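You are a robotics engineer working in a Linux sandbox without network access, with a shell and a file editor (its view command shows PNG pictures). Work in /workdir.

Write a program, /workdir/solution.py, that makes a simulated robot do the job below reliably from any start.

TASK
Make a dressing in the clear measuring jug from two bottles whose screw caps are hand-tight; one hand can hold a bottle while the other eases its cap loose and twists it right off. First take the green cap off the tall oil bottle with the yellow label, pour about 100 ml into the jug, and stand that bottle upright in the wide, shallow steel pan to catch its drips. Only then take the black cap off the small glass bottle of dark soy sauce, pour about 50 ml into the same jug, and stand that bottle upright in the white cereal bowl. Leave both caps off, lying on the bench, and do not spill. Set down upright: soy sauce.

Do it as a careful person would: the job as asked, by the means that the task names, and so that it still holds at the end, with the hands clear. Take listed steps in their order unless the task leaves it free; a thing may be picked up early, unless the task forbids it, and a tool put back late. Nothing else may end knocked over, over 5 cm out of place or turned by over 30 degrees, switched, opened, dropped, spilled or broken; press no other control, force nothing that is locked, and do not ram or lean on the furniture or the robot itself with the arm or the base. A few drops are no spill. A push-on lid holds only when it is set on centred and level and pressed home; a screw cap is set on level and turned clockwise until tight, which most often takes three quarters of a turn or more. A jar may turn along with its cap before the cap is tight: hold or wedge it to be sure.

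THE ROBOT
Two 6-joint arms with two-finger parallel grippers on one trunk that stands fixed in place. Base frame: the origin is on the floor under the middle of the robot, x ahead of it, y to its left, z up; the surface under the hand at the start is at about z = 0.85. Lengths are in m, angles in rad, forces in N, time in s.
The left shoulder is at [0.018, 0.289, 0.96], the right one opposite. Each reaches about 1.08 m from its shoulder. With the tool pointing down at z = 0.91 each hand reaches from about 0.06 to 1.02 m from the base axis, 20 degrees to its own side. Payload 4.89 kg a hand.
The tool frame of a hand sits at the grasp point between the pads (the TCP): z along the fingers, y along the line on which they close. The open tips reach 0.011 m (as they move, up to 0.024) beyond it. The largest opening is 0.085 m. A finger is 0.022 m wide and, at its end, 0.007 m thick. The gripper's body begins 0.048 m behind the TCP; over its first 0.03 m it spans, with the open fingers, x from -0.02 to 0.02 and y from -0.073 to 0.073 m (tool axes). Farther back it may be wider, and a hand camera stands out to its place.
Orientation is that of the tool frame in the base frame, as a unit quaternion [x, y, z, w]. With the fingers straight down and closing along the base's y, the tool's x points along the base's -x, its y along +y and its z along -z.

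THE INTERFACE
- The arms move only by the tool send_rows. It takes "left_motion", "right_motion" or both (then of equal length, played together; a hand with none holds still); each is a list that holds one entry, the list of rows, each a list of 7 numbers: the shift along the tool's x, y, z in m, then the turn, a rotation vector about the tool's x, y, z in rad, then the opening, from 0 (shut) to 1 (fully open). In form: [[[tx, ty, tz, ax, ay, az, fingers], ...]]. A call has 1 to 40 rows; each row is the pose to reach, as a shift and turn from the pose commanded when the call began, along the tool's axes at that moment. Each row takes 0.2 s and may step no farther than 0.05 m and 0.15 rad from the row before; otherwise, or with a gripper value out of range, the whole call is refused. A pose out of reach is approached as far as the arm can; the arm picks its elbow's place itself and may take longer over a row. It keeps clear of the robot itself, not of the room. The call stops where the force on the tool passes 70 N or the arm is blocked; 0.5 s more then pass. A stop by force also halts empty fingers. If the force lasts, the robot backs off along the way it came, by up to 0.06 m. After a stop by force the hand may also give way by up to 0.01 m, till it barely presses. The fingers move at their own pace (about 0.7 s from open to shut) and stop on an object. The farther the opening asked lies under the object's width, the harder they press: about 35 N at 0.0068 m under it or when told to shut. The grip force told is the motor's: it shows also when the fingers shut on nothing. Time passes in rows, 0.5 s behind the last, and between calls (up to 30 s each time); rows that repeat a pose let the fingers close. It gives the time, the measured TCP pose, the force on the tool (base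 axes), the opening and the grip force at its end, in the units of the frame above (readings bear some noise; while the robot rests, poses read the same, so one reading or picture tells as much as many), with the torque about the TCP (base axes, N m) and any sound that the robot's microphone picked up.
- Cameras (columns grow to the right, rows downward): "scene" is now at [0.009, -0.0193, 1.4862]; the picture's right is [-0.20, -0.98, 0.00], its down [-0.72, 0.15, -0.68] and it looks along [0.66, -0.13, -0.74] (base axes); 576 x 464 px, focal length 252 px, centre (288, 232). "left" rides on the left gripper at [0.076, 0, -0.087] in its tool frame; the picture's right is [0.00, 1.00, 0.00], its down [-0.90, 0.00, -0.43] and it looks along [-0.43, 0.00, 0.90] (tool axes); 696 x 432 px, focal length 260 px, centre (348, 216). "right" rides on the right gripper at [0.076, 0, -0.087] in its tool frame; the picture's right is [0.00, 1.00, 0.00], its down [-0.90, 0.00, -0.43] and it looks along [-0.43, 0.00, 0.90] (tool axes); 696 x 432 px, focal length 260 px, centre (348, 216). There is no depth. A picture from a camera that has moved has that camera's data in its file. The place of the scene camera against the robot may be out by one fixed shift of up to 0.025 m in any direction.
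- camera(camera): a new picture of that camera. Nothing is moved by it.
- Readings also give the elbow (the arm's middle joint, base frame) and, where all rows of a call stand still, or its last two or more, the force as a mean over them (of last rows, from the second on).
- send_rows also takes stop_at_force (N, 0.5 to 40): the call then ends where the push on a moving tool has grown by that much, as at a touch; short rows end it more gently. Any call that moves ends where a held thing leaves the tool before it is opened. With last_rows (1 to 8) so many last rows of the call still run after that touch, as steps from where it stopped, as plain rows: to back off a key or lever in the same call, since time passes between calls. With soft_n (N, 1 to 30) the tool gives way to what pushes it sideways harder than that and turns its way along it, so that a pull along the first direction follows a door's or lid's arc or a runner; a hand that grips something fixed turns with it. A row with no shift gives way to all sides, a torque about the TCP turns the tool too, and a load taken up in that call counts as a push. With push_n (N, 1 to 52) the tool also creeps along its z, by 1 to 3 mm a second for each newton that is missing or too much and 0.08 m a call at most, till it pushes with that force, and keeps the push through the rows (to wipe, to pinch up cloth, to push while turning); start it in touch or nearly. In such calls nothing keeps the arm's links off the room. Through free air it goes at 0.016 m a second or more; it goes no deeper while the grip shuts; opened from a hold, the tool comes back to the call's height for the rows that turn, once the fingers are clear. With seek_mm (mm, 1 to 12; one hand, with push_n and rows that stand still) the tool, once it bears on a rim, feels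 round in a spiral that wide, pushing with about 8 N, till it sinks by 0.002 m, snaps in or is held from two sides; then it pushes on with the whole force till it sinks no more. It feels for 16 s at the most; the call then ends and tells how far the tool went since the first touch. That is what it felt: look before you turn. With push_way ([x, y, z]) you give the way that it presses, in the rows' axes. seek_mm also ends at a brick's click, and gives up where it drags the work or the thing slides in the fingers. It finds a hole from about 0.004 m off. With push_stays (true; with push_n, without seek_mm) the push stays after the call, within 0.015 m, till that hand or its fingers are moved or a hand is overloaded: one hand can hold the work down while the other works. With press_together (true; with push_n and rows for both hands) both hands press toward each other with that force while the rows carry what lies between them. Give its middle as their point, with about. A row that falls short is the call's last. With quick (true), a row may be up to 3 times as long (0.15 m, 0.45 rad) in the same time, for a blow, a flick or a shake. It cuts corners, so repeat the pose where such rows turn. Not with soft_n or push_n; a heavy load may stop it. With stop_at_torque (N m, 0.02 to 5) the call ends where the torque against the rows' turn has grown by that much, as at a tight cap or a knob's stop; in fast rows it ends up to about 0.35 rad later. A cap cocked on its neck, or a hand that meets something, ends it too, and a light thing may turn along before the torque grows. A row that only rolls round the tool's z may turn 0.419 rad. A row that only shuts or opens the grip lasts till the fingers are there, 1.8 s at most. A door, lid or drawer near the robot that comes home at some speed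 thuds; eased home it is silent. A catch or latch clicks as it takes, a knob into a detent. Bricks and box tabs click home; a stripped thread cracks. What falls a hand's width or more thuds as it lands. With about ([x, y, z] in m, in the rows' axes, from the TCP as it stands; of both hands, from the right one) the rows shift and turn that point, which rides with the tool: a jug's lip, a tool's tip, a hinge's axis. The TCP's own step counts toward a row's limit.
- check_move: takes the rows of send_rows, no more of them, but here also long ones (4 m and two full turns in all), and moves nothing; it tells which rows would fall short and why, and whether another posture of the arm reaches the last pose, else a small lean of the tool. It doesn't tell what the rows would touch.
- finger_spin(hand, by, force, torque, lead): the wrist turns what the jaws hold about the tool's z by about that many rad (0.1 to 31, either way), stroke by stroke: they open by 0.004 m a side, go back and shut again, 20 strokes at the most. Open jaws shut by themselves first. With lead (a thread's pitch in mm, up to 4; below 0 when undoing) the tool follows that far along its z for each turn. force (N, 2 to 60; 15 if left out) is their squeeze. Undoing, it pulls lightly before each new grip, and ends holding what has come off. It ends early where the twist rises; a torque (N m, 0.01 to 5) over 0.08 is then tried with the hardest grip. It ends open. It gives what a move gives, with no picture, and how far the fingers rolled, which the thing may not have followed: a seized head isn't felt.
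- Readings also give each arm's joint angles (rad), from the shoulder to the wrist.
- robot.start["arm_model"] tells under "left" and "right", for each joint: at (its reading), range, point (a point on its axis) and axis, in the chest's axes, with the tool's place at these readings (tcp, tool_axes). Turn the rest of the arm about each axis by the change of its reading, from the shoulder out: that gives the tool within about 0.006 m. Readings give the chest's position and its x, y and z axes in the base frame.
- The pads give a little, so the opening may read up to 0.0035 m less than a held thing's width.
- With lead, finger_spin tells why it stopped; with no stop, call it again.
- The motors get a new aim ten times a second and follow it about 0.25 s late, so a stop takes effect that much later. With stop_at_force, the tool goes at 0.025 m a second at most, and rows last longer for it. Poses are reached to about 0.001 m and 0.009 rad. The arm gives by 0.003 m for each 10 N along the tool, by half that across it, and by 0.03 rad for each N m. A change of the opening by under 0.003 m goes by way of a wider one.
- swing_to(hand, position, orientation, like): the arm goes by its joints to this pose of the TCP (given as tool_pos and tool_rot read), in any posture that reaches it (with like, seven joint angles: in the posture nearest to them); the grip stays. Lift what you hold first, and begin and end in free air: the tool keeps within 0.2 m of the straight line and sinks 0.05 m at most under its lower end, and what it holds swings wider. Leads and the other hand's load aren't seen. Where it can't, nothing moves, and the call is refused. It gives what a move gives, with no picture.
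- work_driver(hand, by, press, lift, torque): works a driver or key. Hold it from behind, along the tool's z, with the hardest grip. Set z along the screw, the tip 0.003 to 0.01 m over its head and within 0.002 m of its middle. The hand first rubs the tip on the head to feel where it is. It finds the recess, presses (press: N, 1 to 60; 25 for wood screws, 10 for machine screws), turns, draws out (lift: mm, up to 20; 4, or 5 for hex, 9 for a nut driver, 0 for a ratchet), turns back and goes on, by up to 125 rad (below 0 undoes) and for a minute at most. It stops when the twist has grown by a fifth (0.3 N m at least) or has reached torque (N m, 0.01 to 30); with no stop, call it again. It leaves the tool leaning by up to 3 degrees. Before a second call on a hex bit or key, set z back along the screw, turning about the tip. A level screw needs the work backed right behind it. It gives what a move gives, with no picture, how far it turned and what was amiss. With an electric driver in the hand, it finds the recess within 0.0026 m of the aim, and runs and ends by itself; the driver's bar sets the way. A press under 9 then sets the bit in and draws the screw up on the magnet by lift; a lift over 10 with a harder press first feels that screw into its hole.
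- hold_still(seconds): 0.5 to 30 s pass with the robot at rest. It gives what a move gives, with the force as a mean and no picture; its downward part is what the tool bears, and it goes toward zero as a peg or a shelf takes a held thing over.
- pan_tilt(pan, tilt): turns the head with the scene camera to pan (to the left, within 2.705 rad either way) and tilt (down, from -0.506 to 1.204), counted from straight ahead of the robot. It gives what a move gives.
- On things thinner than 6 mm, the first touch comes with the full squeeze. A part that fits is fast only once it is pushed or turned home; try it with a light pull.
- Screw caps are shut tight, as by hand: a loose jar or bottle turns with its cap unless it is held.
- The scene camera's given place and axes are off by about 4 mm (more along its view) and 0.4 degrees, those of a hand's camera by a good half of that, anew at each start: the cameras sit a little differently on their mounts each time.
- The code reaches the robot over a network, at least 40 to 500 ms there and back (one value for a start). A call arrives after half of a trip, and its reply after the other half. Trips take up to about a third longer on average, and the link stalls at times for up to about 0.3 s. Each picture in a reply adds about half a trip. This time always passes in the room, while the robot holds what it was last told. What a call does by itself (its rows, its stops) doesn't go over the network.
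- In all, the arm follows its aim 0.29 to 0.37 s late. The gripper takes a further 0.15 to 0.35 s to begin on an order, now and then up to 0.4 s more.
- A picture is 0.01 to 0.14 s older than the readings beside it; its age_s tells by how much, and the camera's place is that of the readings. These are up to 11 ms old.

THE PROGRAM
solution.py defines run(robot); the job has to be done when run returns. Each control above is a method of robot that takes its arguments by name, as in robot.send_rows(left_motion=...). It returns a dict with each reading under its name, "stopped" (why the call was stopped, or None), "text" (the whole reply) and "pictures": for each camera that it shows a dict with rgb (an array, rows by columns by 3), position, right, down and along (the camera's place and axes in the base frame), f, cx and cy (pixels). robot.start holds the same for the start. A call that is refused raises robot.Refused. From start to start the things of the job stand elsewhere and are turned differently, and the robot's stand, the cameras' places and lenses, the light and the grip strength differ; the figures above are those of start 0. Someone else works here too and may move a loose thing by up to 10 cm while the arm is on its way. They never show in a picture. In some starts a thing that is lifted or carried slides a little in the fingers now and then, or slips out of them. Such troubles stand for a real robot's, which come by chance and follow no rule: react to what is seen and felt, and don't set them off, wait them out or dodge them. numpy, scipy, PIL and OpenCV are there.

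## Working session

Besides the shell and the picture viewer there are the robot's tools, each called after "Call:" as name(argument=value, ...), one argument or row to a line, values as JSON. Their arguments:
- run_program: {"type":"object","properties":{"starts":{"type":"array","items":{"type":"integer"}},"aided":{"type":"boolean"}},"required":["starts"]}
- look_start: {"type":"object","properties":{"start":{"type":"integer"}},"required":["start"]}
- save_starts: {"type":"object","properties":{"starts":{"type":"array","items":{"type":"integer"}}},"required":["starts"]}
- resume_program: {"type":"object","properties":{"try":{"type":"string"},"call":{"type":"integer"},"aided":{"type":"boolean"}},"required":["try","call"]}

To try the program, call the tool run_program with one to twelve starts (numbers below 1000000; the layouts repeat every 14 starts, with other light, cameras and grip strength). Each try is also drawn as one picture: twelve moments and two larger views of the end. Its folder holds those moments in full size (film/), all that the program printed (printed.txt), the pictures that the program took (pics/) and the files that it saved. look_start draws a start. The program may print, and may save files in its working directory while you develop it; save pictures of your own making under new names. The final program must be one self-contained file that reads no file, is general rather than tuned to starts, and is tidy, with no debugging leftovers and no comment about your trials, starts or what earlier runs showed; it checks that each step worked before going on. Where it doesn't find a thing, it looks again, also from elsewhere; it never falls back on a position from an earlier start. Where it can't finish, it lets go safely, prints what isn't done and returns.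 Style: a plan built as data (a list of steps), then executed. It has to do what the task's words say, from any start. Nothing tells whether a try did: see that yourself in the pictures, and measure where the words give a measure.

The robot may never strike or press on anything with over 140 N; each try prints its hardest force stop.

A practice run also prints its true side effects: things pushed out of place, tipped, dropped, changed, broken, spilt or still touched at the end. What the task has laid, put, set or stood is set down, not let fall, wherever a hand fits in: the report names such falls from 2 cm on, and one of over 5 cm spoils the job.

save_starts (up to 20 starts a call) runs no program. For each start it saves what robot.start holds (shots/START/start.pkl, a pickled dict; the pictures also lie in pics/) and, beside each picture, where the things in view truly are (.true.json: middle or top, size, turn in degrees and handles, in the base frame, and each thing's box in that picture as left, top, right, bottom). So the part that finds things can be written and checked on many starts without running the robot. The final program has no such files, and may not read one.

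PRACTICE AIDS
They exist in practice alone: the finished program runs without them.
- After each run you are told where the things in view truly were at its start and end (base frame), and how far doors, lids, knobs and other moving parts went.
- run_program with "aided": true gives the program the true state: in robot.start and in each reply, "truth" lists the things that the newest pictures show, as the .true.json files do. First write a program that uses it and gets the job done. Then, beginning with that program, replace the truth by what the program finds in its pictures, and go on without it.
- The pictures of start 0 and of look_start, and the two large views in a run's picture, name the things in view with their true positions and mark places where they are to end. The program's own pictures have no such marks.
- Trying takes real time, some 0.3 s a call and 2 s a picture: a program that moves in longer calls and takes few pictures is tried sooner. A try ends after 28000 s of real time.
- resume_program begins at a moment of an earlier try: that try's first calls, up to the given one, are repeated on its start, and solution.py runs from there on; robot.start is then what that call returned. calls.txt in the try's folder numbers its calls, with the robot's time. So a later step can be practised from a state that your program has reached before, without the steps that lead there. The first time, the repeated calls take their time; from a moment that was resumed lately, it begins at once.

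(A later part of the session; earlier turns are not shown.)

View /workdir/m.png

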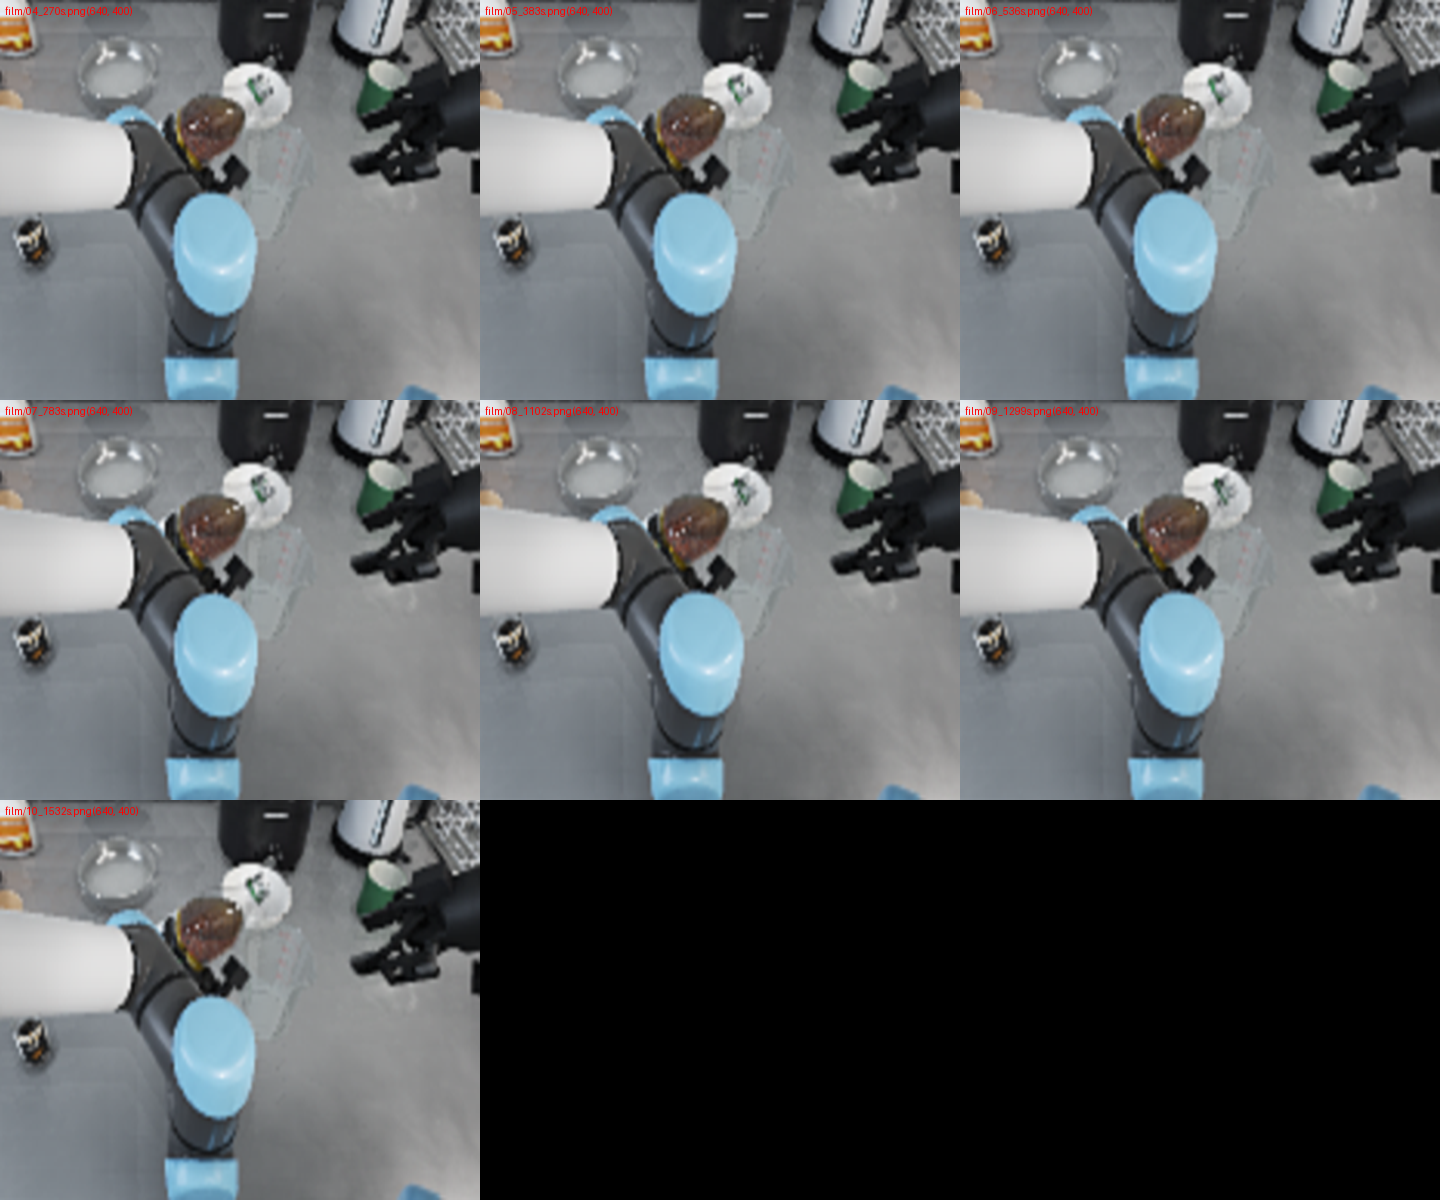

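```bash
cd /workdir && ls && wc -l src/*.py && cat src/a_head.py src/b_body.py
```

```text
dev
final_v5.py
m.png
m0.png
m1.png
m2.png
pics
runs
shots
solution.py
src
src_v1
src_v2
src_v3
src_v4
src_v5
start0
summ.py
   28 src/a_head.py
  180 src/b_body.py
  194 src/c_vision.py
   45 src/d_clutter.py
  359 src/e_scene.py
  105 src/f_rig.py
   54 src/g_dose.py
  512 src/h_job.py
 1477 total
"""Make a dressing: uncap two bottles, dose each into the jug by weight, stand them in their dishes.

The right hand works from above: it looks, brings a bottle by its cap and unscrews it.
The left hand grips the bottle from the side, pours and sets it down.
"""
import itertools
import math
from collections.abc import Callable
from contextlib import suppress
from dataclasses import dataclass, replace

import cv2
import numpy as np
from scipy import ndimage
from scipy.sparse.csgraph import dijkstra
from scipy.spatial.distance import cdist
from scipy.spatial.transform import Rotation

BENCH = 0.85
UP = np.array([0.0, 0.0, 1.0])
WORK_AREA = ((0.16, 1.10), (-0.62, 0.56))
FULL_GAP = 0.085


class Failed(Exception):
    """A step did not work."""


# ---------------------------------------------------------------- poses and the robot's body

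SHOULDER = np.array([0.06, 0.42, 0.96])
UPPER_ARM, FOREARM, SIDE_OFFSET, WRIST, HAND = 0.425, 0.392, 0.134, 0.1, 0.242
JOINT_LOW = np.array([-2.88, -1.09, 0.2, -1.08, -2.79, -2.98])
JOINT_HIGH = np.array([2.88, 1.88, 2.57, 4.68, 2.79, 2.98])
MIRROR = np.diag([1.0, -1.0, 1.0])
CAMERA_AT = np.array([0.076, 0.0, -0.087])


def turn(axis, angle):
    return Rotation.from_rotvec(np.asarray(axis, float) * angle).as_matrix()


def heading(angle):
    return np.array([math.cos(angle), math.sin(angle), 0.0])


def bearing(vector):
    return math.atan2(vector[1], vector[0])


def at(place, height):
    """The point at a height over the bench."""
    return np.array([place[0], place[1], BENCH + height])


def pose(position, axes):
    matrix = np.eye(4)
    matrix[:3, :3], matrix[:3, 3] = axes, position
    return matrix


def upright(place, yaw, height=0.0):
    """The pose of a thing that stands at a place, with its foot at a height over the bench."""
    return pose(at(place, height), turn(UP, yaw))


def shifted(matrix, by):
    return pose(matrix[:3, 3] + by, matrix[:3, :3])


def backed(matrix, by):
    return shifted(matrix, -by * matrix[:3, 2])


def from_side(yaw, dip=0.0):
    """Tool axes with the fingers along the heading, dipped, and the camera on top."""
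    return turn(UP, yaw) @ turn([0, 1, 0], dip) @ np.array([[0, 0, 1.0], [0, -1, 0], [1, 0, 0]])


def from_above(yaw, lean=0.0):
    """Tool axes with the fingers down, leaning toward the heading, and the camera behind."""
    return turn(UP, yaw) @ turn([0, 1, 0], -lean) @ np.diag([-1.0, 1.0, -1.0])


def blend(start, end, shares):
    """Poses at the given shares of the straight way from one pose to another."""
    spin = Rotation.from_matrix(end[:3, :3] @ start[:3, :3].T).as_rotvec()
    poses = np.repeat([start], len(shares), axis=0)
    poses[:, :3, 3] += np.outer(shares, end[:3, 3] - start[:3, 3])
    poses[:, :3, :3] = Rotation.from_rotvec(np.outer(shares, spin)).as_matrix() @ start[:3, :3]
    return poses


def along(corners, step, angle_step, eased=False):
    """Poses from the first corner (left out) to the last; eased, they slow down at each corner."""
    poses = []
    for start, end in zip(corners, corners[1:]):
        angle = Rotation.from_matrix(end[:3, :3] @ start[:3, :3].T).magnitude()
        steps = max(np.linalg.norm(end[:3, 3] - start[:3, 3]) / step, angle / angle_step)
        if steps > 1e-4:
            count = math.ceil(steps + (2 if eased else 0))
            speeds = np.minimum(np.minimum(np.arange(count), np.arange(count)[::-1]) + 1, 3 if eased else 1)
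            poses += list(blend(start, end, np.cumsum(speeds) / speeds.sum()))
    return np.array(poses or [corners[-1]])


def hand_balls(gap):
    """Balls (x, y, z, radius) that cover the hand, in tool axes."""
    balls = [(0, 0, z, 0.041) for z in np.arange(-0.265, -0.11, 0.025)]
    balls += [(0, 0, -0.09, 0.033), (0.078, 0, -0.088, 0.022), (0.05, 0, -0.105, 0.012)]
    for side in (1, -1):
        balls += [(0, side * (gap / 2 + 0.003), z, 0.012) for z in (0.006, -0.015)]
        balls += [(0, side * (gap / 2 + 0.013), -0.04, 0.02), (0, side * 0.052, -0.072, 0.022),
                  (0, side * 0.018, -0.068, 0.022)]
    return np.array(balls)


def placed(poses, balls):
    """Balls given in a thing's own axes, at each of the poses."""
    poses = np.reshape(poses, (-1, 4, 4))
    centres = np.einsum("nij,kj->nki", poses[:, :3, :3], balls[:, :3]) + poses[:, None, :3, 3]
    return np.dstack([centres, np.broadcast_to(balls[:, 3], centres.shape[:2])])


def posture(hand, poses, gap=FULL_GAP, wrist=None):
    """For each pose: the six joint angles (NaN if out of reach) and balls that cover the arm.

    The right wrist keeps its first posture; the left is turned over so as to clear the bench.
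    """
    poses = np.asarray(poses).reshape(-1, 4, 4)
    wrist = wrist or (-1 if hand == "left" else 1)
    flip = np.eye(3) if hand == "left" else MIRROR
    axes, tcp = flip @ poses[:, :3, :3] @ flip, poses[:, :3, 3] @ flip
    dot = lambda a, b: (a * b).sum(axis=-1)
    x, z = axes[:, :, 0], axes[:, :, 2]
    last = tcp - HAND * z - SHOULDER
    with np.errstate(invalid="ignore", divide="ignore"):
        pan = np.arctan2(last[:, 1], last[:, 0]) + np.arcsin(SIDE_OFFSET / np.hypot(last[:, 0], last[:, 1]))
        out = np.stack([np.cos(pan), np.sin(pan), 0 * pan], axis=1)
        left = np.cross(UP, out)
        bend = wrist * np.arccos(-dot(z, left))
        link = -np.cross(left, z) / np.sin(bend)[:, None]
        middle = last - WRIST * link
        far, high = dot(middle, out), middle[:, 2]
        elbow = np.arccos((far ** 2 + high ** 2 - UPPER_ARM ** 2 - FOREARM ** 2) / (2 * UPPER_ARM * FOREARM))
        lift = np.arctan2(far, high) - np.arctan2(FOREARM * np.sin(elbow), UPPER_ARM + FOREARM * np.cos(elbow))
        nod = (lift + elbow - np.arctan2(-link[:, 2], dot(link, out)) + 1.15) % (2 * np.pi) - 1.15
        roll = np.arctan2(dot(np.cross(link, x), z), -dot(link, x))
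    joints = np.stack([-pan, lift, elbow, nod, bend, roll], axis=1)
    knee = UPPER_ARM * (np.sin(lift)[:, None] * out + np.cos(lift)[:, None] * UP)
    first = middle + SIDE_OFFSET * left
    chain = [(0.3 * knee - SIDE_OFFSET * left, knee - SIDE_OFFSET * left, 0.062, 6), (knee, first, 0.054, 11),
             (first + 0.02 * left, middle, 0.048, 5), (middle - 0.02 * link, last, 0.044, 4)]
    arm = [np.c_[(a + (b - a) * k + SHOULDER) @ flip, np.full(len(a), radius)]
           for a, b, radius, count in chain for k in np.linspace(0, 1, count)]
    return joints, np.hstack([np.nan_to_num(np.stack(arm, axis=1)), placed(poses, hand_balls(gap))])


def joint_gap(joints):
    """How far the joints are from their ends and the wrist from lying straight, counted as a distance."""
    margin = np.minimum(np.minimum(joints - JOINT_LOW, JOINT_HIGH - joints).min(axis=1), abs(joints[:, 4]) - 0.31)
    return np.minimum(0.5 * margin, 0.25 * (JOINT_HIGH[2] - joints[:, 2]))


def trunk_balls():
    """The mast and the two shoulder columns."""
    mast = [(-0.03, 0.0, z, 0.06) for z in np.arange(0.8, 1.6, 0.06)]
    columns = [(SHOULDER[0], side * SHOULDER[1], z, 0.075) for side in (1, -1) for z in (0.84, 0.9, 0.96)]
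    return np.array(mast + columns)


def ball_gap(balls, others):
    """For each set of balls, its least distance to the other balls."""
    apart = (cdist(balls[..., :3].reshape(-1, 3), others[:, :3]) - others[:, 3]).min(axis=1)
    return (apart.reshape(balls.shape[:2]) - balls[..., 3]).min(axis=1)


def pair_gap(balls, others):
    """For each set of balls, its least distance to the matching set of other balls."""
    first, second = balls[:, None], others[:, :, None]
    return (np.linalg.norm(first[..., :3] - second[..., :3], axis=-1) - first[..., 3] - second[..., 3]).min(axis=(1, 2))


def body_gap(balls):
    """For each set of an arm's balls, how far its outer part is from its upper arm and the trunk."""
    return np.minimum(pair_gap(balls[:, :6], balls[:, 17:]), ball_gap(balls[:, 12:], trunk_balls()))


def hidden_share(eye, marks, balls):
    """The share of the marks that the balls hide from an eye."""
    lengths = np.linalg.norm(marks - eye, axis=1, keepdims=True)
    towards = (marks - eye) / lengths @ (balls[:, :3] - eye).T
    nearest = np.clip(towards, 0, lengths)
    apart = ((balls[:, :3] - eye) ** 2).sum(axis=1) - 2 * nearest * towards + nearest ** 2
    return (apart < (balls[:, 3] + 0.01) ** 2).any(axis=1).mean()


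def post_gap(balls, posts):
    """For each set of balls, its least distance to upright posts (x, y, radius, top)."""
    if not len(posts):
        return np.full(len(balls), np.inf)
    posts = np.asarray(posts)
    beside = np.hypot(balls[..., :1] - posts[:, 0], balls[..., 1:2] - posts[:, 1]) - posts[:, 2]
    above = balls[..., 2:3] - posts[:, 3]
    apart = np.hypot(np.maximum(beside, 0), np.maximum(above, 0)) + np.minimum(np.maximum(beside, above), 0)
    return (apart - balls[..., 3:]).min(axis=(1, 2))
```

```bash
cd /workdir && cat src/e_scene.py
```

```text
# ---------------------------------------------------------------- the things and the room between them


@dataclass(frozen=True)
class Bottle:
    name: str
    title: str
    square: bool
    width: float
    profile: tuple          # (height, radius) of balls that cover it
    mouth: float            # height of the open mouth
    neck_width: float
    cap_top: float
    cap_width: float
    grip_height: float
    dip: float              # how far the holding hand points down
    most_slide: float       # after sliding down farther in the hand it is gripped anew
    density: float          # g per ml
    ml_per_degree: float
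    ease: float             # ml a second that run out with 1 ml standing over the lip
    first_tilt: float       # degrees; nothing runs out yet, even of a somewhat fuller bottle

    @property
    def cap(self):
        return self.name + " cap"

    @property
    def shape(self):
        """Balls that cover it, from the middle of its foot."""
        rim = [(*((0.54 * self.width - 0.01) * heading(a))[:2], 0.01, 0.012) for a in np.arange(8) * np.pi / 4]
        return np.array([(0, 0, height, radius) for height, radius in self.profile] + rim)


OIL = Bottle(name="oil", title="oil bottle", square=True, width=0.078,
             profile=((0.04, 0.048), (0.075, 0.048), (0.11, 0.048), (0.145, 0.048), (0.175, 0.046), (0.21, 0.034),
                      (0.238, 0.021), (0.262, 0.018)),
             mouth=0.273, neck_width=0.03, cap_top=0.276, cap_width=0.037,
             grip_height=0.118, dip=math.radians(4), most_slide=0.025,
             density=0.92, ml_per_degree=45.0, ease=0.009, first_tilt=68.0)
SOY = Bottle(name="soy", title="soy sauce bottle", square=False, width=0.046,
             profile=((0.022, 0.025), (0.045, 0.025), (0.068, 0.025), (0.09, 0.024), (0.115, 0.019), (0.137, 0.014),
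                      (0.155, 0.014), (0.173, 0.014)),
             mouth=0.183, neck_width=0.022, cap_top=0.186, cap_width=0.028,
             grip_height=0.085, dip=math.radians(12), most_slide=0.016,
             density=1.15, ml_per_degree=9.0, ease=0.1, first_tilt=77.0)

# Upright posts (radius, height) that cover each thing where it stands.
POSTS = {
    "oil": ((0.046, 0.2), (0.034, 0.232), (0.021, 0.282)),
    "soy": ((0.024, 0.118), (0.015, 0.19)),
    "jug": ((0.062, 0.146),),
    "pan": ((0.094, 0.049),),
    "bowl": ((0.077, 0.068),),
    "oil cap": ((0.02, 0.025),),
    "soy cap": ((0.016, 0.025),),
    "obstacle": ((0.05, 0.03),),
}
FLOORS = {"pan": 0.004, "bowl": 0.008}
JUG_RIM = 0.145
# Posts (reach from the jug's middle, radius, height), for a jug whose turn is known and for one that has been moved.
HANDLE_AND_SPOUT = ((0.08, 0.022, JUG_RIM), (-0.052, 0.026, JUG_RIM))
HANDLE_ANYWHERE = ((0.0, 0.094, 0.125),)
CAP_HEIGHT = 0.018
LOW = 0.012                 # a bottle that hangs by its top is carried this high over the bench
LEANS = (0.0, 0.25, 0.45, 0.65)
ROOMY, SNUG, TIGHT = 0.03, 0.018, 0.008


@dataclass
class Load:
    """What a hand holds."""
    name: str
    width: float
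    shape: np.ndarray       # balls that cover it, in its own axes
    grip: np.ndarray        # its pose in the tool's axes when it was gripped
    slide: float = 0.0      # how far it has slid down since
    first_sag: float = None

    @property
    def seat(self):
        """Its pose in the tool's axes."""
        return self.grip @ pose(-UP * self.slide, np.eye(3))

    @property
    def balls(self):
        return placed(self.seat, self.shape)[0]

    def standing(self, place, yaw, height=0.0):
        """The tool pose at which it stands upright at a place."""
        return upright(place, yaw, height) @ np.linalg.inv(self.seat)


def side_grip(bottle, place, yaw):
    return pose(at(place, bottle.grip_height), from_side(yaw, bottle.dip))


def top_grip(place, top, yaw, lean=0.0):
    """The pose in which the fingertips lie round a cap or neck that ends at the height top."""
    return backed(pose(at(place, top - CAP_HEIGHT / 2), from_above(yaw, lean)), 0.013)


def facing(place):
    """The heading from the right shoulder to a place."""
    return bearing(place[:2] - SHOULDER[:2] * [1, -1])


def quarter(angle):
    """An angle brought within an eighth of a turn of zero by quarter turns."""
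    return (angle + np.pi / 4) % (np.pi / 2) - np.pi / 4


class Scene:
    """Where the things stand that no hand holds, and how much room the arms have among them."""

    def __init__(self):
        self.places = {}
        self.turns = {}
        self.clutter = None
        self.random = np.random.default_rng(0)
        self.last_way = {"left": [], "right": []}

    def posts(self, ignore=()):
        posts = [(*place, radius, BENCH + height) for name, place in self.places.items() if name not in ignore
                 for radius, height in POSTS[name]]
        if "jug" in self.places and "jug" not in ignore:
            handle = heading(self.turns.get("jug", 0.0))[:2]
            posts += [(*(self.places["jug"] + reach * handle), radius, BENCH + height)
                      for reach, radius, height in (HANDLE_AND_SPOUT if "jug" in self.turns else HANDLE_ANYWHERE)]
        return posts

    def floor(self, place):
        """The height over the bench at which a thing stands at a place."""
        return max(floor if np.linalg.norm(place - self.places.get(dish, np.inf)) < 0.035 else 0.0
                   for dish, floor in FLOORS.items())

    def room(self, hand, poses, gap=FULL_GAP, load=None, ignore=(), others=None, wrist=None, bench=BENCH):
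        """For each pose, the least distance of the arm and its load from all else; -1 if out of reach."""
        joints, balls = posture(hand, poses, gap, wrist)
        rooms = [(balls[..., 2] - balls[..., 3]).min(axis=1) - bench, body_gap(balls) - 0.04, joint_gap(joints)]
        if load:
            balls = np.hstack([balls, placed(poses, load.balls)])
        rooms.append(post_gap(balls, self.posts(ignore)))
        if self.clutter:
            rooms.append(self.clutter.gap(balls))
        if others is not None:
            rooms.append(ball_gap(balls, others) - 0.012)
        return np.nan_to_num(np.min(rooms, axis=0), nan=-1.0)

    def way_points(self, hand, start, goal, count, loaded):
        """Poses through which a way might lead: over and behind both ends, and strewn round them."""
        points = [shifted(backed(end, back), UP * rise) for end in (start, goal) for back in (0, 0.06)
                  for rise in (0, 0.03, 0.06, 0.1, 0.15, 0.2, 0.27)][1:] + ([] if loaded else self.last_way[hand])
        strewn = blend(start, goal, self.random.uniform(0, 1, count))
        spread = self.random.uniform(0.2, 1, (count, 1))
        strewn[:, :2, 3] += spread * self.random.uniform(-0.3, 0.3, (count, 2))
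        strewn[:, 2, 3] = self.random.uniform(min(start[2, 3], goal[2, 3], 1.15), 1.38, count)
        spin = spread * self.random.uniform(-1, 1, (count, 1)) * (np.pi if hand == "right" else 1.3)
        strewn[:, :3, :3] = Rotation.from_rotvec(spin * UP).as_matrix() @ strewn[:, :3, :3]
        return np.vstack([points, strewn])

    def route(self, hand, start, goal, **limits):
        """Corner poses of a short way, low with a load, that keeps its distance from everything."""
        ends, loaded = self.room(hand, [start, goal], **limits), bool(limits.get("load"))

        def clear(poses, wanted):
            for end, room in zip((start, goal), ends):
                away = np.linalg.norm(poses[:, :3, 3] - end[:3, 3], axis=1)
                wanted = np.minimum(wanted, room - 0.003 + 0.25 * np.maximum(away - 0.03, 0))
            return self.room(hand, poses, **limits) > np.maximum(wanted, -0.5)

        def blocked(first, second, wanted):
            poses = along([first, second], 0.02, 0.1)
            joints = posture(hand, [first, *poses], wrist=limits.get("wrist"))[0]
            return poses[~(clear(poses, wanted) & (abs(np.diff(joints, axis=0)).max(axis=1) < 0.4)), :3, 3]

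        if ends[1] > 0 and not len(blocked(start, goal, ROOMY)):
            return [goal]
        for wanted in (ROOMY, SNUG, TIGHT) if ends[1] > 0 else ():
            points = self.way_points(hand, start, goal, 400, loaded)
            points = np.vstack([[start, goal], points[clear(points, wanted)][:150]])
            joints = posture(hand, points, wrist=limits.get("wrist"))[0]
            high = np.maximum(points[:, 2, 3] - max(start[2, 3], goal[2, 3]), 0) * (4 if loaded else 0)
            costs = cdist(points[:, :3, 3], points[:, :3, 3]) * (1 + high + high[:, None])
            costs = np.nan_to_num(costs + 0.1 * cdist(joints, joints, "chebyshev") ** 2 + 0.06, nan=np.inf)
            corners = shortest_way(points[:, :3, 3], costs, lambda a, b: blocked(points[a], points[b], wanted))
            if corners:
                self.last_way[hand] = list(points[corners])
                return self.last_way[hand]
        raise Failed(f"the {hand} hand has no clear way")

    def side_room(self, grips, ignore, further=()):
        """The room of the left hand that comes to, or leaves, each of the side grips."""
        room = np.full(len(grips), np.inf)
        for back, rise in ((0, 0), (0.09, 0), (0.09, 0.07), (0, 0.1), *further):
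            poses = np.array(grips)
            poses[:, :3, 3] += rise * UP - back * poses[:, :3, 2]
            fit = room > 0
            if fit.any():
                room[fit] = np.minimum(room[fit], self.room("left", poses[fit], ignore=ignore))
        return room

    def top_room(self, grips, bottle, left):
        """The room of the right hand that comes to, or leaves, each of the grips on a bottle's top."""
        grips, others = np.reshape(grips, (-1, 4, 4)), posture("left", left, bottle.width)[1][0]
        return np.min([self.room("right", [backed(grip, back) for grip in grips], bottle.cap_width + 0.036,
                                 ignore=[bottle.name], others=others) for back in (0.0, 0.06)], axis=0)

    def work_spots(self, bottle):
        """Places and headings at which the left hand can hold the bottle under the right, the best first."""
        here = self.places[bottle.name]
        yaws = np.radians(np.arange(-100, 21, 10))
        own = self.turns[bottle.name] + np.arange(-4, 4) * np.pi / 2 if bottle.square else yaws
        options = [(here, yaw) for yaw in own if -2 < yaw < 0.6]
        options += [(np.array([x, y]), yaw) for x in np.arange(0.33, 0.67, 0.03)
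                    for y in np.arange(-0.22, 0.3, 0.03) for yaw in yaws]
        grips = np.array([side_grip(bottle, place, yaw) for place, yaw in options])
        tops = np.array([top_grip(place, bottle.cap_top, yaw) for place, yaw in options])
        shapes = placed([upright(place, 0) for place, _ in options], bottle.shape)
        room = np.min([self.side_room(grips, [bottle.name], [(0.12, 0.15), (0.16, 0.28)]),
                       self.room("right", [backed(top, 0.06) for top in tops], ignore=[bottle.name]),
                       post_gap(shapes, self.posts([bottle.name])), self.clutter.gap(shapes)], axis=0)
        fit = np.flatnonzero(room > TIGHT)
        hands = pair_gap(posture("left", grips[fit], bottle.width)[1], posture("right", tops[fit])[1][:, 17:])
        moved = np.linalg.norm([options[k][0] - here for k in fit], axis=-1)
        merit = np.minimum(room[fit], 0.045) + np.minimum(hands, 0.035) - 0.04 * moved + 0.012 * (moved == 0)
        return [options[k] for k in fit[np.argsort(-merit)]]

    def hand_over(self, bottle, top, start, left):
        """How the right hand brings a bottle to the left: its grip, the bottle's last pose, the left's heading."""
        own = bearing(start[:3, 0])
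        for spot, yaw in self.work_spots(bottle)[:20]:
            spins = quarter(yaw - own) + np.array([0, -0.5, 0.5]) * np.pi if bottle.square else (0, -0.4, -0.8, -1.2)
            ends = [start] if np.allclose(spot, start[:2, 3]) else [upright(spot, own + spin, LOW) for spin in spins]
            grip = side_grip(bottle, spot, yaw)
            with suppress(Failed):
                pinch, end = self.carrying(bottle, top, start, ends, left, grip)
                right = posture("right", end @ np.linalg.inv(start) @ pinch, bottle.cap_width)[1][0]
                self.route("left", left, backed(grip, 0.085), ignore=[bottle.name],
                           others=np.vstack([right, placed(end, bottle.shape)[0]]))
                return pinch, end, yaw
        raise Failed(f"there is no room to hold the {bottle.title}")

    def carrying(self, bottle, top, start, ends, left_now, left_then):
        """The right hand's grip on a bottle's top, and the best of the poses (ends) to carry the bottle to."""
        leans, offs = np.array(list(itertools.product(LEANS, np.arange(-2.0, 1.3, 0.4)))).T
        place = start[:2, 3]
        grips = np.array([top_grip(place, top, facing(place) + off, lean) for lean, off in zip(leans, offs)])
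        goals = (np.array(ends) @ np.linalg.inv(start))[:, None] @ grips
        room = np.minimum(self.top_room(grips, bottle, left_now),
                          self.top_room(goals, bottle, left_then).reshape(len(ends), -1))
        merit = np.minimum(room, 0.022) - 0.02 * leans - 0.001 * (abs(offs) + np.arange(len(ends))[:, None])
        end, grip = np.unravel_index(np.where(room > TIGHT, merit, -np.inf).argmax(), room.shape)
        if room[end, grip] <= TIGHT:
            raise Failed(f"the {bottle.title} is out of reach")
        return grips[grip], ends[end]

    def dish_grip(self, load, dish):
        """The pose in which the left hand stands its load in the dish and gets away, and its room."""
        yaws = np.radians(np.arange(-120, 51, 3))
        grips = [load.standing(self.places[dish], yaw, FLOORS[dish]) for yaw in yaws]
        room = self.side_room(grips, [dish])
        natural = bearing(self.places[dish] - SHOULDER[:2])
        best = int((np.minimum(room, 0.05) - 0.01 * abs(yaws - natural)).argmax())
        return grips[best], room[best]

    def free_spot(self, hand, here, yaws, **limits):
        """The pose in which a hand stands its load on a free part of the bench, not beyond the jug or a dish."""
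        spots = np.array(list(itertools.product(np.arange(0.35, 0.66, 0.025), np.arange(-0.45, 0.3, 0.025))))
        apart = lambda points, names: np.min([np.linalg.norm(points - self.places[name], axis=-1) - POSTS[name][0][0]
                                              for name in names], axis=0)
        passing = apart(np.linspace(here, spots, 9)[2:], ["jug", *FLOORS]).min(axis=0)
        merit = (0.3 * np.minimum(apart(spots, self.places), 0.06) + np.minimum(passing, 0.04)
                 - 0.1 * np.linalg.norm(spots - here, axis=1))
        poses = np.array([limits["load"].standing(spot, yaw) for yaw in yaws for spot in spots])
        room = self.room(hand, poses, **dict(limits, gap=limits["gap"] + 0.034, bench=BENCH - 0.035))
        if hand == "left":
            over = [top_grip(spot, 0.25, yaw) for yaw in yaws for spot in spots]
            room = np.min([room, self.side_room(poses, ()), self.room("right", over)], axis=0)
        return poses[(2 * np.minimum(room, ROOMY) + np.tile(merit, len(yaws)) - (room < TIGHT)).argmax()]

    def viewpoints(self, name, start, others):
        """Poses from which the right camera has a good view of a thing, the best first."""
        place, posts = self.places[name], POSTS[name]
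        middle = at(place, 0.6 * posts[-1][1])
        marks = np.array([at(place + radius * heading(angle)[:2], height) for angle in np.arange(8) * np.pi / 4
                          for radius, height in ((0.75 * posts[0][0], 0.0), *posts)])
        poses, rays, merits = [], [], []
        for yaw, slant, far in itertools.product(np.radians(np.arange(-90, 151, 30)), (0.0, 0.25, 0.5, 0.75, 0.95),
                                                 (0.28, 0.36, 0.46, 0.58, 0.7)):
            sight = math.sin(slant) * heading(yaw) - math.cos(slant) * UP
            axes = from_above(yaw, slant - 0.22)
            poses.append(pose(middle - far * sight - axes @ CAMERA_AT, axes))
            rays.append(np.c_[middle - np.linspace(0.06, far, 14)[:, None] * sight, np.zeros(14)])
            merits.append(-0.5 * far - 0.1 * slant - 0.02 * abs(yaw - 0.5)
                          - 0.1 * np.linalg.norm(poses[-1][:3, 3] - start[:3, 3]))
        fit = (self.room("right", poses, others=others) > 0.04) & (np.array(poses)[:, 2, 3] > BENCH + 0.22)
        poses, rays, merits = (np.array(values)[fit] for values in (poses, rays, merits))
        if not fit.any():
            return poses
        merits += 3 * np.minimum(np.minimum(post_gap(rays, self.posts([name])), self.clutter.gap(rays)), 0.02)
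        merits -= [0.8 * hidden_share(ray[-1, :3], marks, others) for ray in rays]
        return poses[np.argsort(-merits)]

    def pouring(self, bottle, load):
        """A function from tilt in degrees to the tool pose that keeps the bottle's lip over the jug."""
        tilts = np.arange(0.0, 116.0, 5.0)
        lifts = np.arange(0.03, 0.24, 0.01)
        first = np.flatnonzero(tilts >= bottle.first_tilt)[0]
        aside = 0.008 + (0.1 + bottle.width) * np.clip(1 - tilts / (bottle.first_tilt - 15), 0, 1)
        jug, best = self.places["jug"], (-np.inf, None)
        for yaw, side in itertools.product(np.radians(np.arange(-90, 11, 10)), (1, -1)):

            def tool(tilt, lift, yaw=yaw, side=side):
                axes = turn(UP, yaw) @ turn([side, 0, 0], math.radians(tilt))
                lip = at(jug, JUG_RIM + lift) - np.interp(tilt, tilts, aside) * side * heading(yaw - np.pi / 2)
                foot = lip - axes @ [0, -side * bottle.neck_width / 2, bottle.mouth]
                return pose(foot, axes) @ np.linalg.inv(load.seat)

            poses = np.repeat([[tool(tilt, 0)] for tilt in tilts], len(lifts), axis=1)
            poses[..., 2, 3] += lifts
            held = placed(poses, load.balls)
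            room = np.minimum(self.room("left", poses, bottle.width, load),
                              (held[..., 2] - held[..., 3]).min(axis=1) - BENCH - 0.01)
            fits = (room > SNUG).reshape(len(tilts), -1)
            needed = np.maximum.accumulate(lifts[fits.argmax(axis=1)][::-1])[::-1]
            merit = -needed[first + 2:].mean() - 0.3 * needed[first] - 0.01 * abs(yaw + 0.6) - 0.02 * (side < 0)
            if merit > best[0] and fits[np.arange(len(tilts)), np.searchsorted(lifts, needed)].all():
                best = (merit, lambda tilt, tool=tool, needed=needed: tool(tilt, np.interp(tilt, tilts, needed)))
        if best[1] is None:
            raise Failed("there is no room to pour")
        return best[1]


def shortest_way(nodes, costs, blocked):
    """The cheapest chain of nodes from 0 (left out) to 1 with no blocked leg, or None.

    Legs are tested only when they come up; those that pass near a blocked place grow dearer.
    """
    proven, lengths = set(), cdist(nodes, nodes)
    for _ in range(200):
        before = dijkstra(costs, indices=0, return_predecessors=True)[1]
        if before[1] < 0:
            break
        chain = [1]
        while chain[0]:
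            chain.insert(0, before[chain[0]])
        for leg in zip(chain, chain[1:]):
            places = () if leg in proven else blocked(*leg)
            if len(places):
                away = np.linalg.norm(nodes - places[len(places) // 2], axis=1)
                costs[away + away[:, None] < np.hypot(lengths, 0.06)] += 0.02
                costs[leg] = np.inf
                break
            proven.add(leg)
        else:
            return chain[1:]
    return None
```

```bash
cd /workdir && cat src/f_rig.py src/g_dose.py
```

```text
# ---------------------------------------------------------------- the robot's controls

OTHER = {"left": "right", "right": "left"}


class Rig:
    """The robot in terms of base-frame poses; it knows what each hand holds."""

    def __init__(self, robot):
        self.robot = robot
        self.state = dict(robot.start)
        self.opening = {"left": 1.0, "right": 1.0}
        self.held = {"left": None, "right": None}
        self.dropped = {}           # over which place each lost load left the hand

    def call(self, control, **arguments):
        """Use a control, keep its readings and make sure that no load is lost."""
        try:
            reply = getattr(self.robot, control)(**arguments)
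        except self.robot.Refused as refusal:
            raise Failed(f"{control} was refused: {refusal}") from None
        self.state.update(reply)
        for hand, load in self.held.items():
            if load and self.gap(hand) < 0.008:
                self.held[hand], self.dropped[load.name] = None, (self.pose(hand) @ load.seat)[:2, 3]
                raise Failed(f"the {load.name} has slipped out of the {hand} hand")
        return reply

    def pose(self, hand):
        return pose(self.state[hand + "_tool_pos"], Rotation.from_quat(self.state[hand + "_tool_rot"]).as_matrix())

    def where(self, hand):
        """The pose of what the hand holds."""
        return self.pose(hand) @ self.held[hand].seat

    def gap(self, hand):
        return self.state[hand + "_finger_gap"]

    def wrist(self, hand):
        return 1 if self.state[hand + "_joint angles"][5] > 0 else -1

    def holds(self, hand, name):
        return bool(self.held[hand]) and self.held[hand].name == name

    def balls(self, hand, poses=()):
        """Balls that cover the arm and what it holds, now and at the further poses."""
        poses = np.array([self.pose(hand), *poses])
        balls = posture(hand, poses, self.gap(hand), self.wrist(hand))[1]
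        if self.held[hand]:
            balls = np.hstack([balls, placed(poses, self.held[hand].balls)])
        return balls.reshape(-1, 4)

    def follow(self, hand, poses, **options):
        """Send the poses as rows; tell why the motion was stopped, if it was."""
        while len(poses):
            local = np.linalg.inv(self.pose(hand)) @ np.array(poses[:40])
            spins = Rotation.from_matrix(local[:, :3, :3]).as_rotvec()
            count = int(np.argmax(np.append(np.linalg.norm(spins, axis=1) > 2.8, True)))
            rows = np.c_[local[:, :3, 3], spins, np.full(len(local), self.opening[hand])][:count]
            stopped = self.call("send_rows", **{hand + "_motion": [rows.tolist()]}, **options)["stopped"]
            if stopped:
                return stopped
            poses = poses[count:]
        return None

    def move(self, hand, *corners, step=0.035, angle_step=0.12, **options):
        """Go through free air; the arm must get there."""
        stopped = self.follow(hand, along([self.pose(hand), *corners], step, angle_step, eased=True), **options)
        if stopped or np.linalg.norm(self.pose(hand)[:3, 3] - corners[-1][:3, 3]) > 0.012:
            raise Failed(f"the {hand} arm did not get through: {stopped or 'it fell short'}")

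    def feel(self, hand, goal, force, step=0.003):
        """Creep toward a pose; tell whether something was touched on the way."""
        return self.follow(hand, along([self.pose(hand), goal], step, 0.03), stop_at_force=force) is not None

    def fingers(self, hand, gap):
        """Set the fingers to a gap, or shut them with 0; tell the gap that they come to."""
        if gap:
            self.held[hand] = None
        self.opening[hand] = min(1.0, gap / FULL_GAP)
        for _ in range(2):
            self.call("send_rows", **{hand + "_motion": [[[0.0] * 6 + [self.opening[hand]]]]})
            if gap == 0 and self.state[hand + "_gripper_force"] > 15 or self.gap(hand) > gap - 0.003 > 0:
                break
        return self.gap(hand)

    def weight(self, hand, seconds):
        """The mean weight on a hand at rest."""
        return -self.call("hold_still", seconds=seconds)[hand + "_mean force"][2]

    def picture(self, hand):
        return self.call("camera", camera=hand)["pictures"][hand]

    def view(self, hand):
        hidden = self.balls(OTHER[hand])
        if self.held[hand]:
            hidden = np.vstack([hidden, placed(self.pose(hand), self.held[hand].balls)[0]])
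        return View(self.picture(hand), hidden)

    def swing(self, hand, goal):
        joints = np.insert(posture(hand, goal)[0][0], 2, 0.0)
        self.call("swing_to", hand=hand, position=goal[:3, 3].tolist(), like=joints.tolist(),
                  orientation=Rotation.from_matrix(goal[:3, :3]).as_quat().tolist())


# ---------------------------------------------------------------- dosing by weight


class Dose:
    """How much has run out of a bottle, judged from the noisy weights felt while it is tilted.

    Many guesses of the tilt at which it starts to run and of how freely it runs are carried
    along; each is believed as far as it explains all the weighings so far.
    """

    NOISE = 0.17        # N, of a one-second mean
    GUESSES = 40000

    def __init__(self, bottle, clock):
        random = np.random.default_rng(0)
        self.newton_per_ml = bottle.density * 9.81e-3
        self.onset = random.uniform(bottle.first_tilt, 108, self.GUESSES)
        self.slope = bottle.ml_per_degree * np.exp(random.normal(0, 0.25, self.GUESSES))
        self.ease = bottle.ease * np.exp(random.normal(0, 0.7, self.GUESSES))
        self.out = np.zeros(self.GUESSES)
        self.sums = np.zeros((3, self.GUESSES))
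        self.belief = np.full(self.GUESSES, 1 / self.GUESSES)
        self.clock = clock

    def after(self, tilt, seconds):
        """The amounts out after a while at a tilt."""
        head = np.maximum(self.slope * (tilt - self.onset) - self.out, 0)
        return self.out + head - head / (1 + 0.5 * self.ease * np.sqrt(head) * seconds) ** 2

    def advance(self, tilt, clock):
        self.out, self.clock = self.after(tilt, clock - self.clock), clock

    def weigh(self, tilt, clock, seconds, weight):
        """Take in a mean weight over the seconds up to the clock."""
        self.advance(tilt, max(self.clock, clock - seconds))
        full = weight + self.newton_per_ml * self.after(tilt, seconds / 2)
        self.advance(tilt, clock)
        self.sums += seconds * np.array([full ** 0, full, full ** 2])
        misfit = (self.sums[2] - self.sums[1] ** 2 / self.sums[0]) / self.NOISE ** 2
        self.belief = np.exp(-0.5 * (misfit - misfit.min()))
        self.belief /= self.belief.sum()

    def amount(self):
        return float(self.belief @ self.out)

    def next_tilt(self, tilt, target, seconds, stride):
        """The steepest next tilt at which the pour stays gentle and cannot well pass the target."""
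        for change in stride * np.array([1, 0.6, 0.3, 0.15, 0, -0.15, -0.3, -0.6]):
            out = self.after(tilt + change, seconds)
            if self.belief @ ((out > 1.12 * target) | (out - self.out > 0.35 * target)) < 0.01:
                break
        return tilt + change
```

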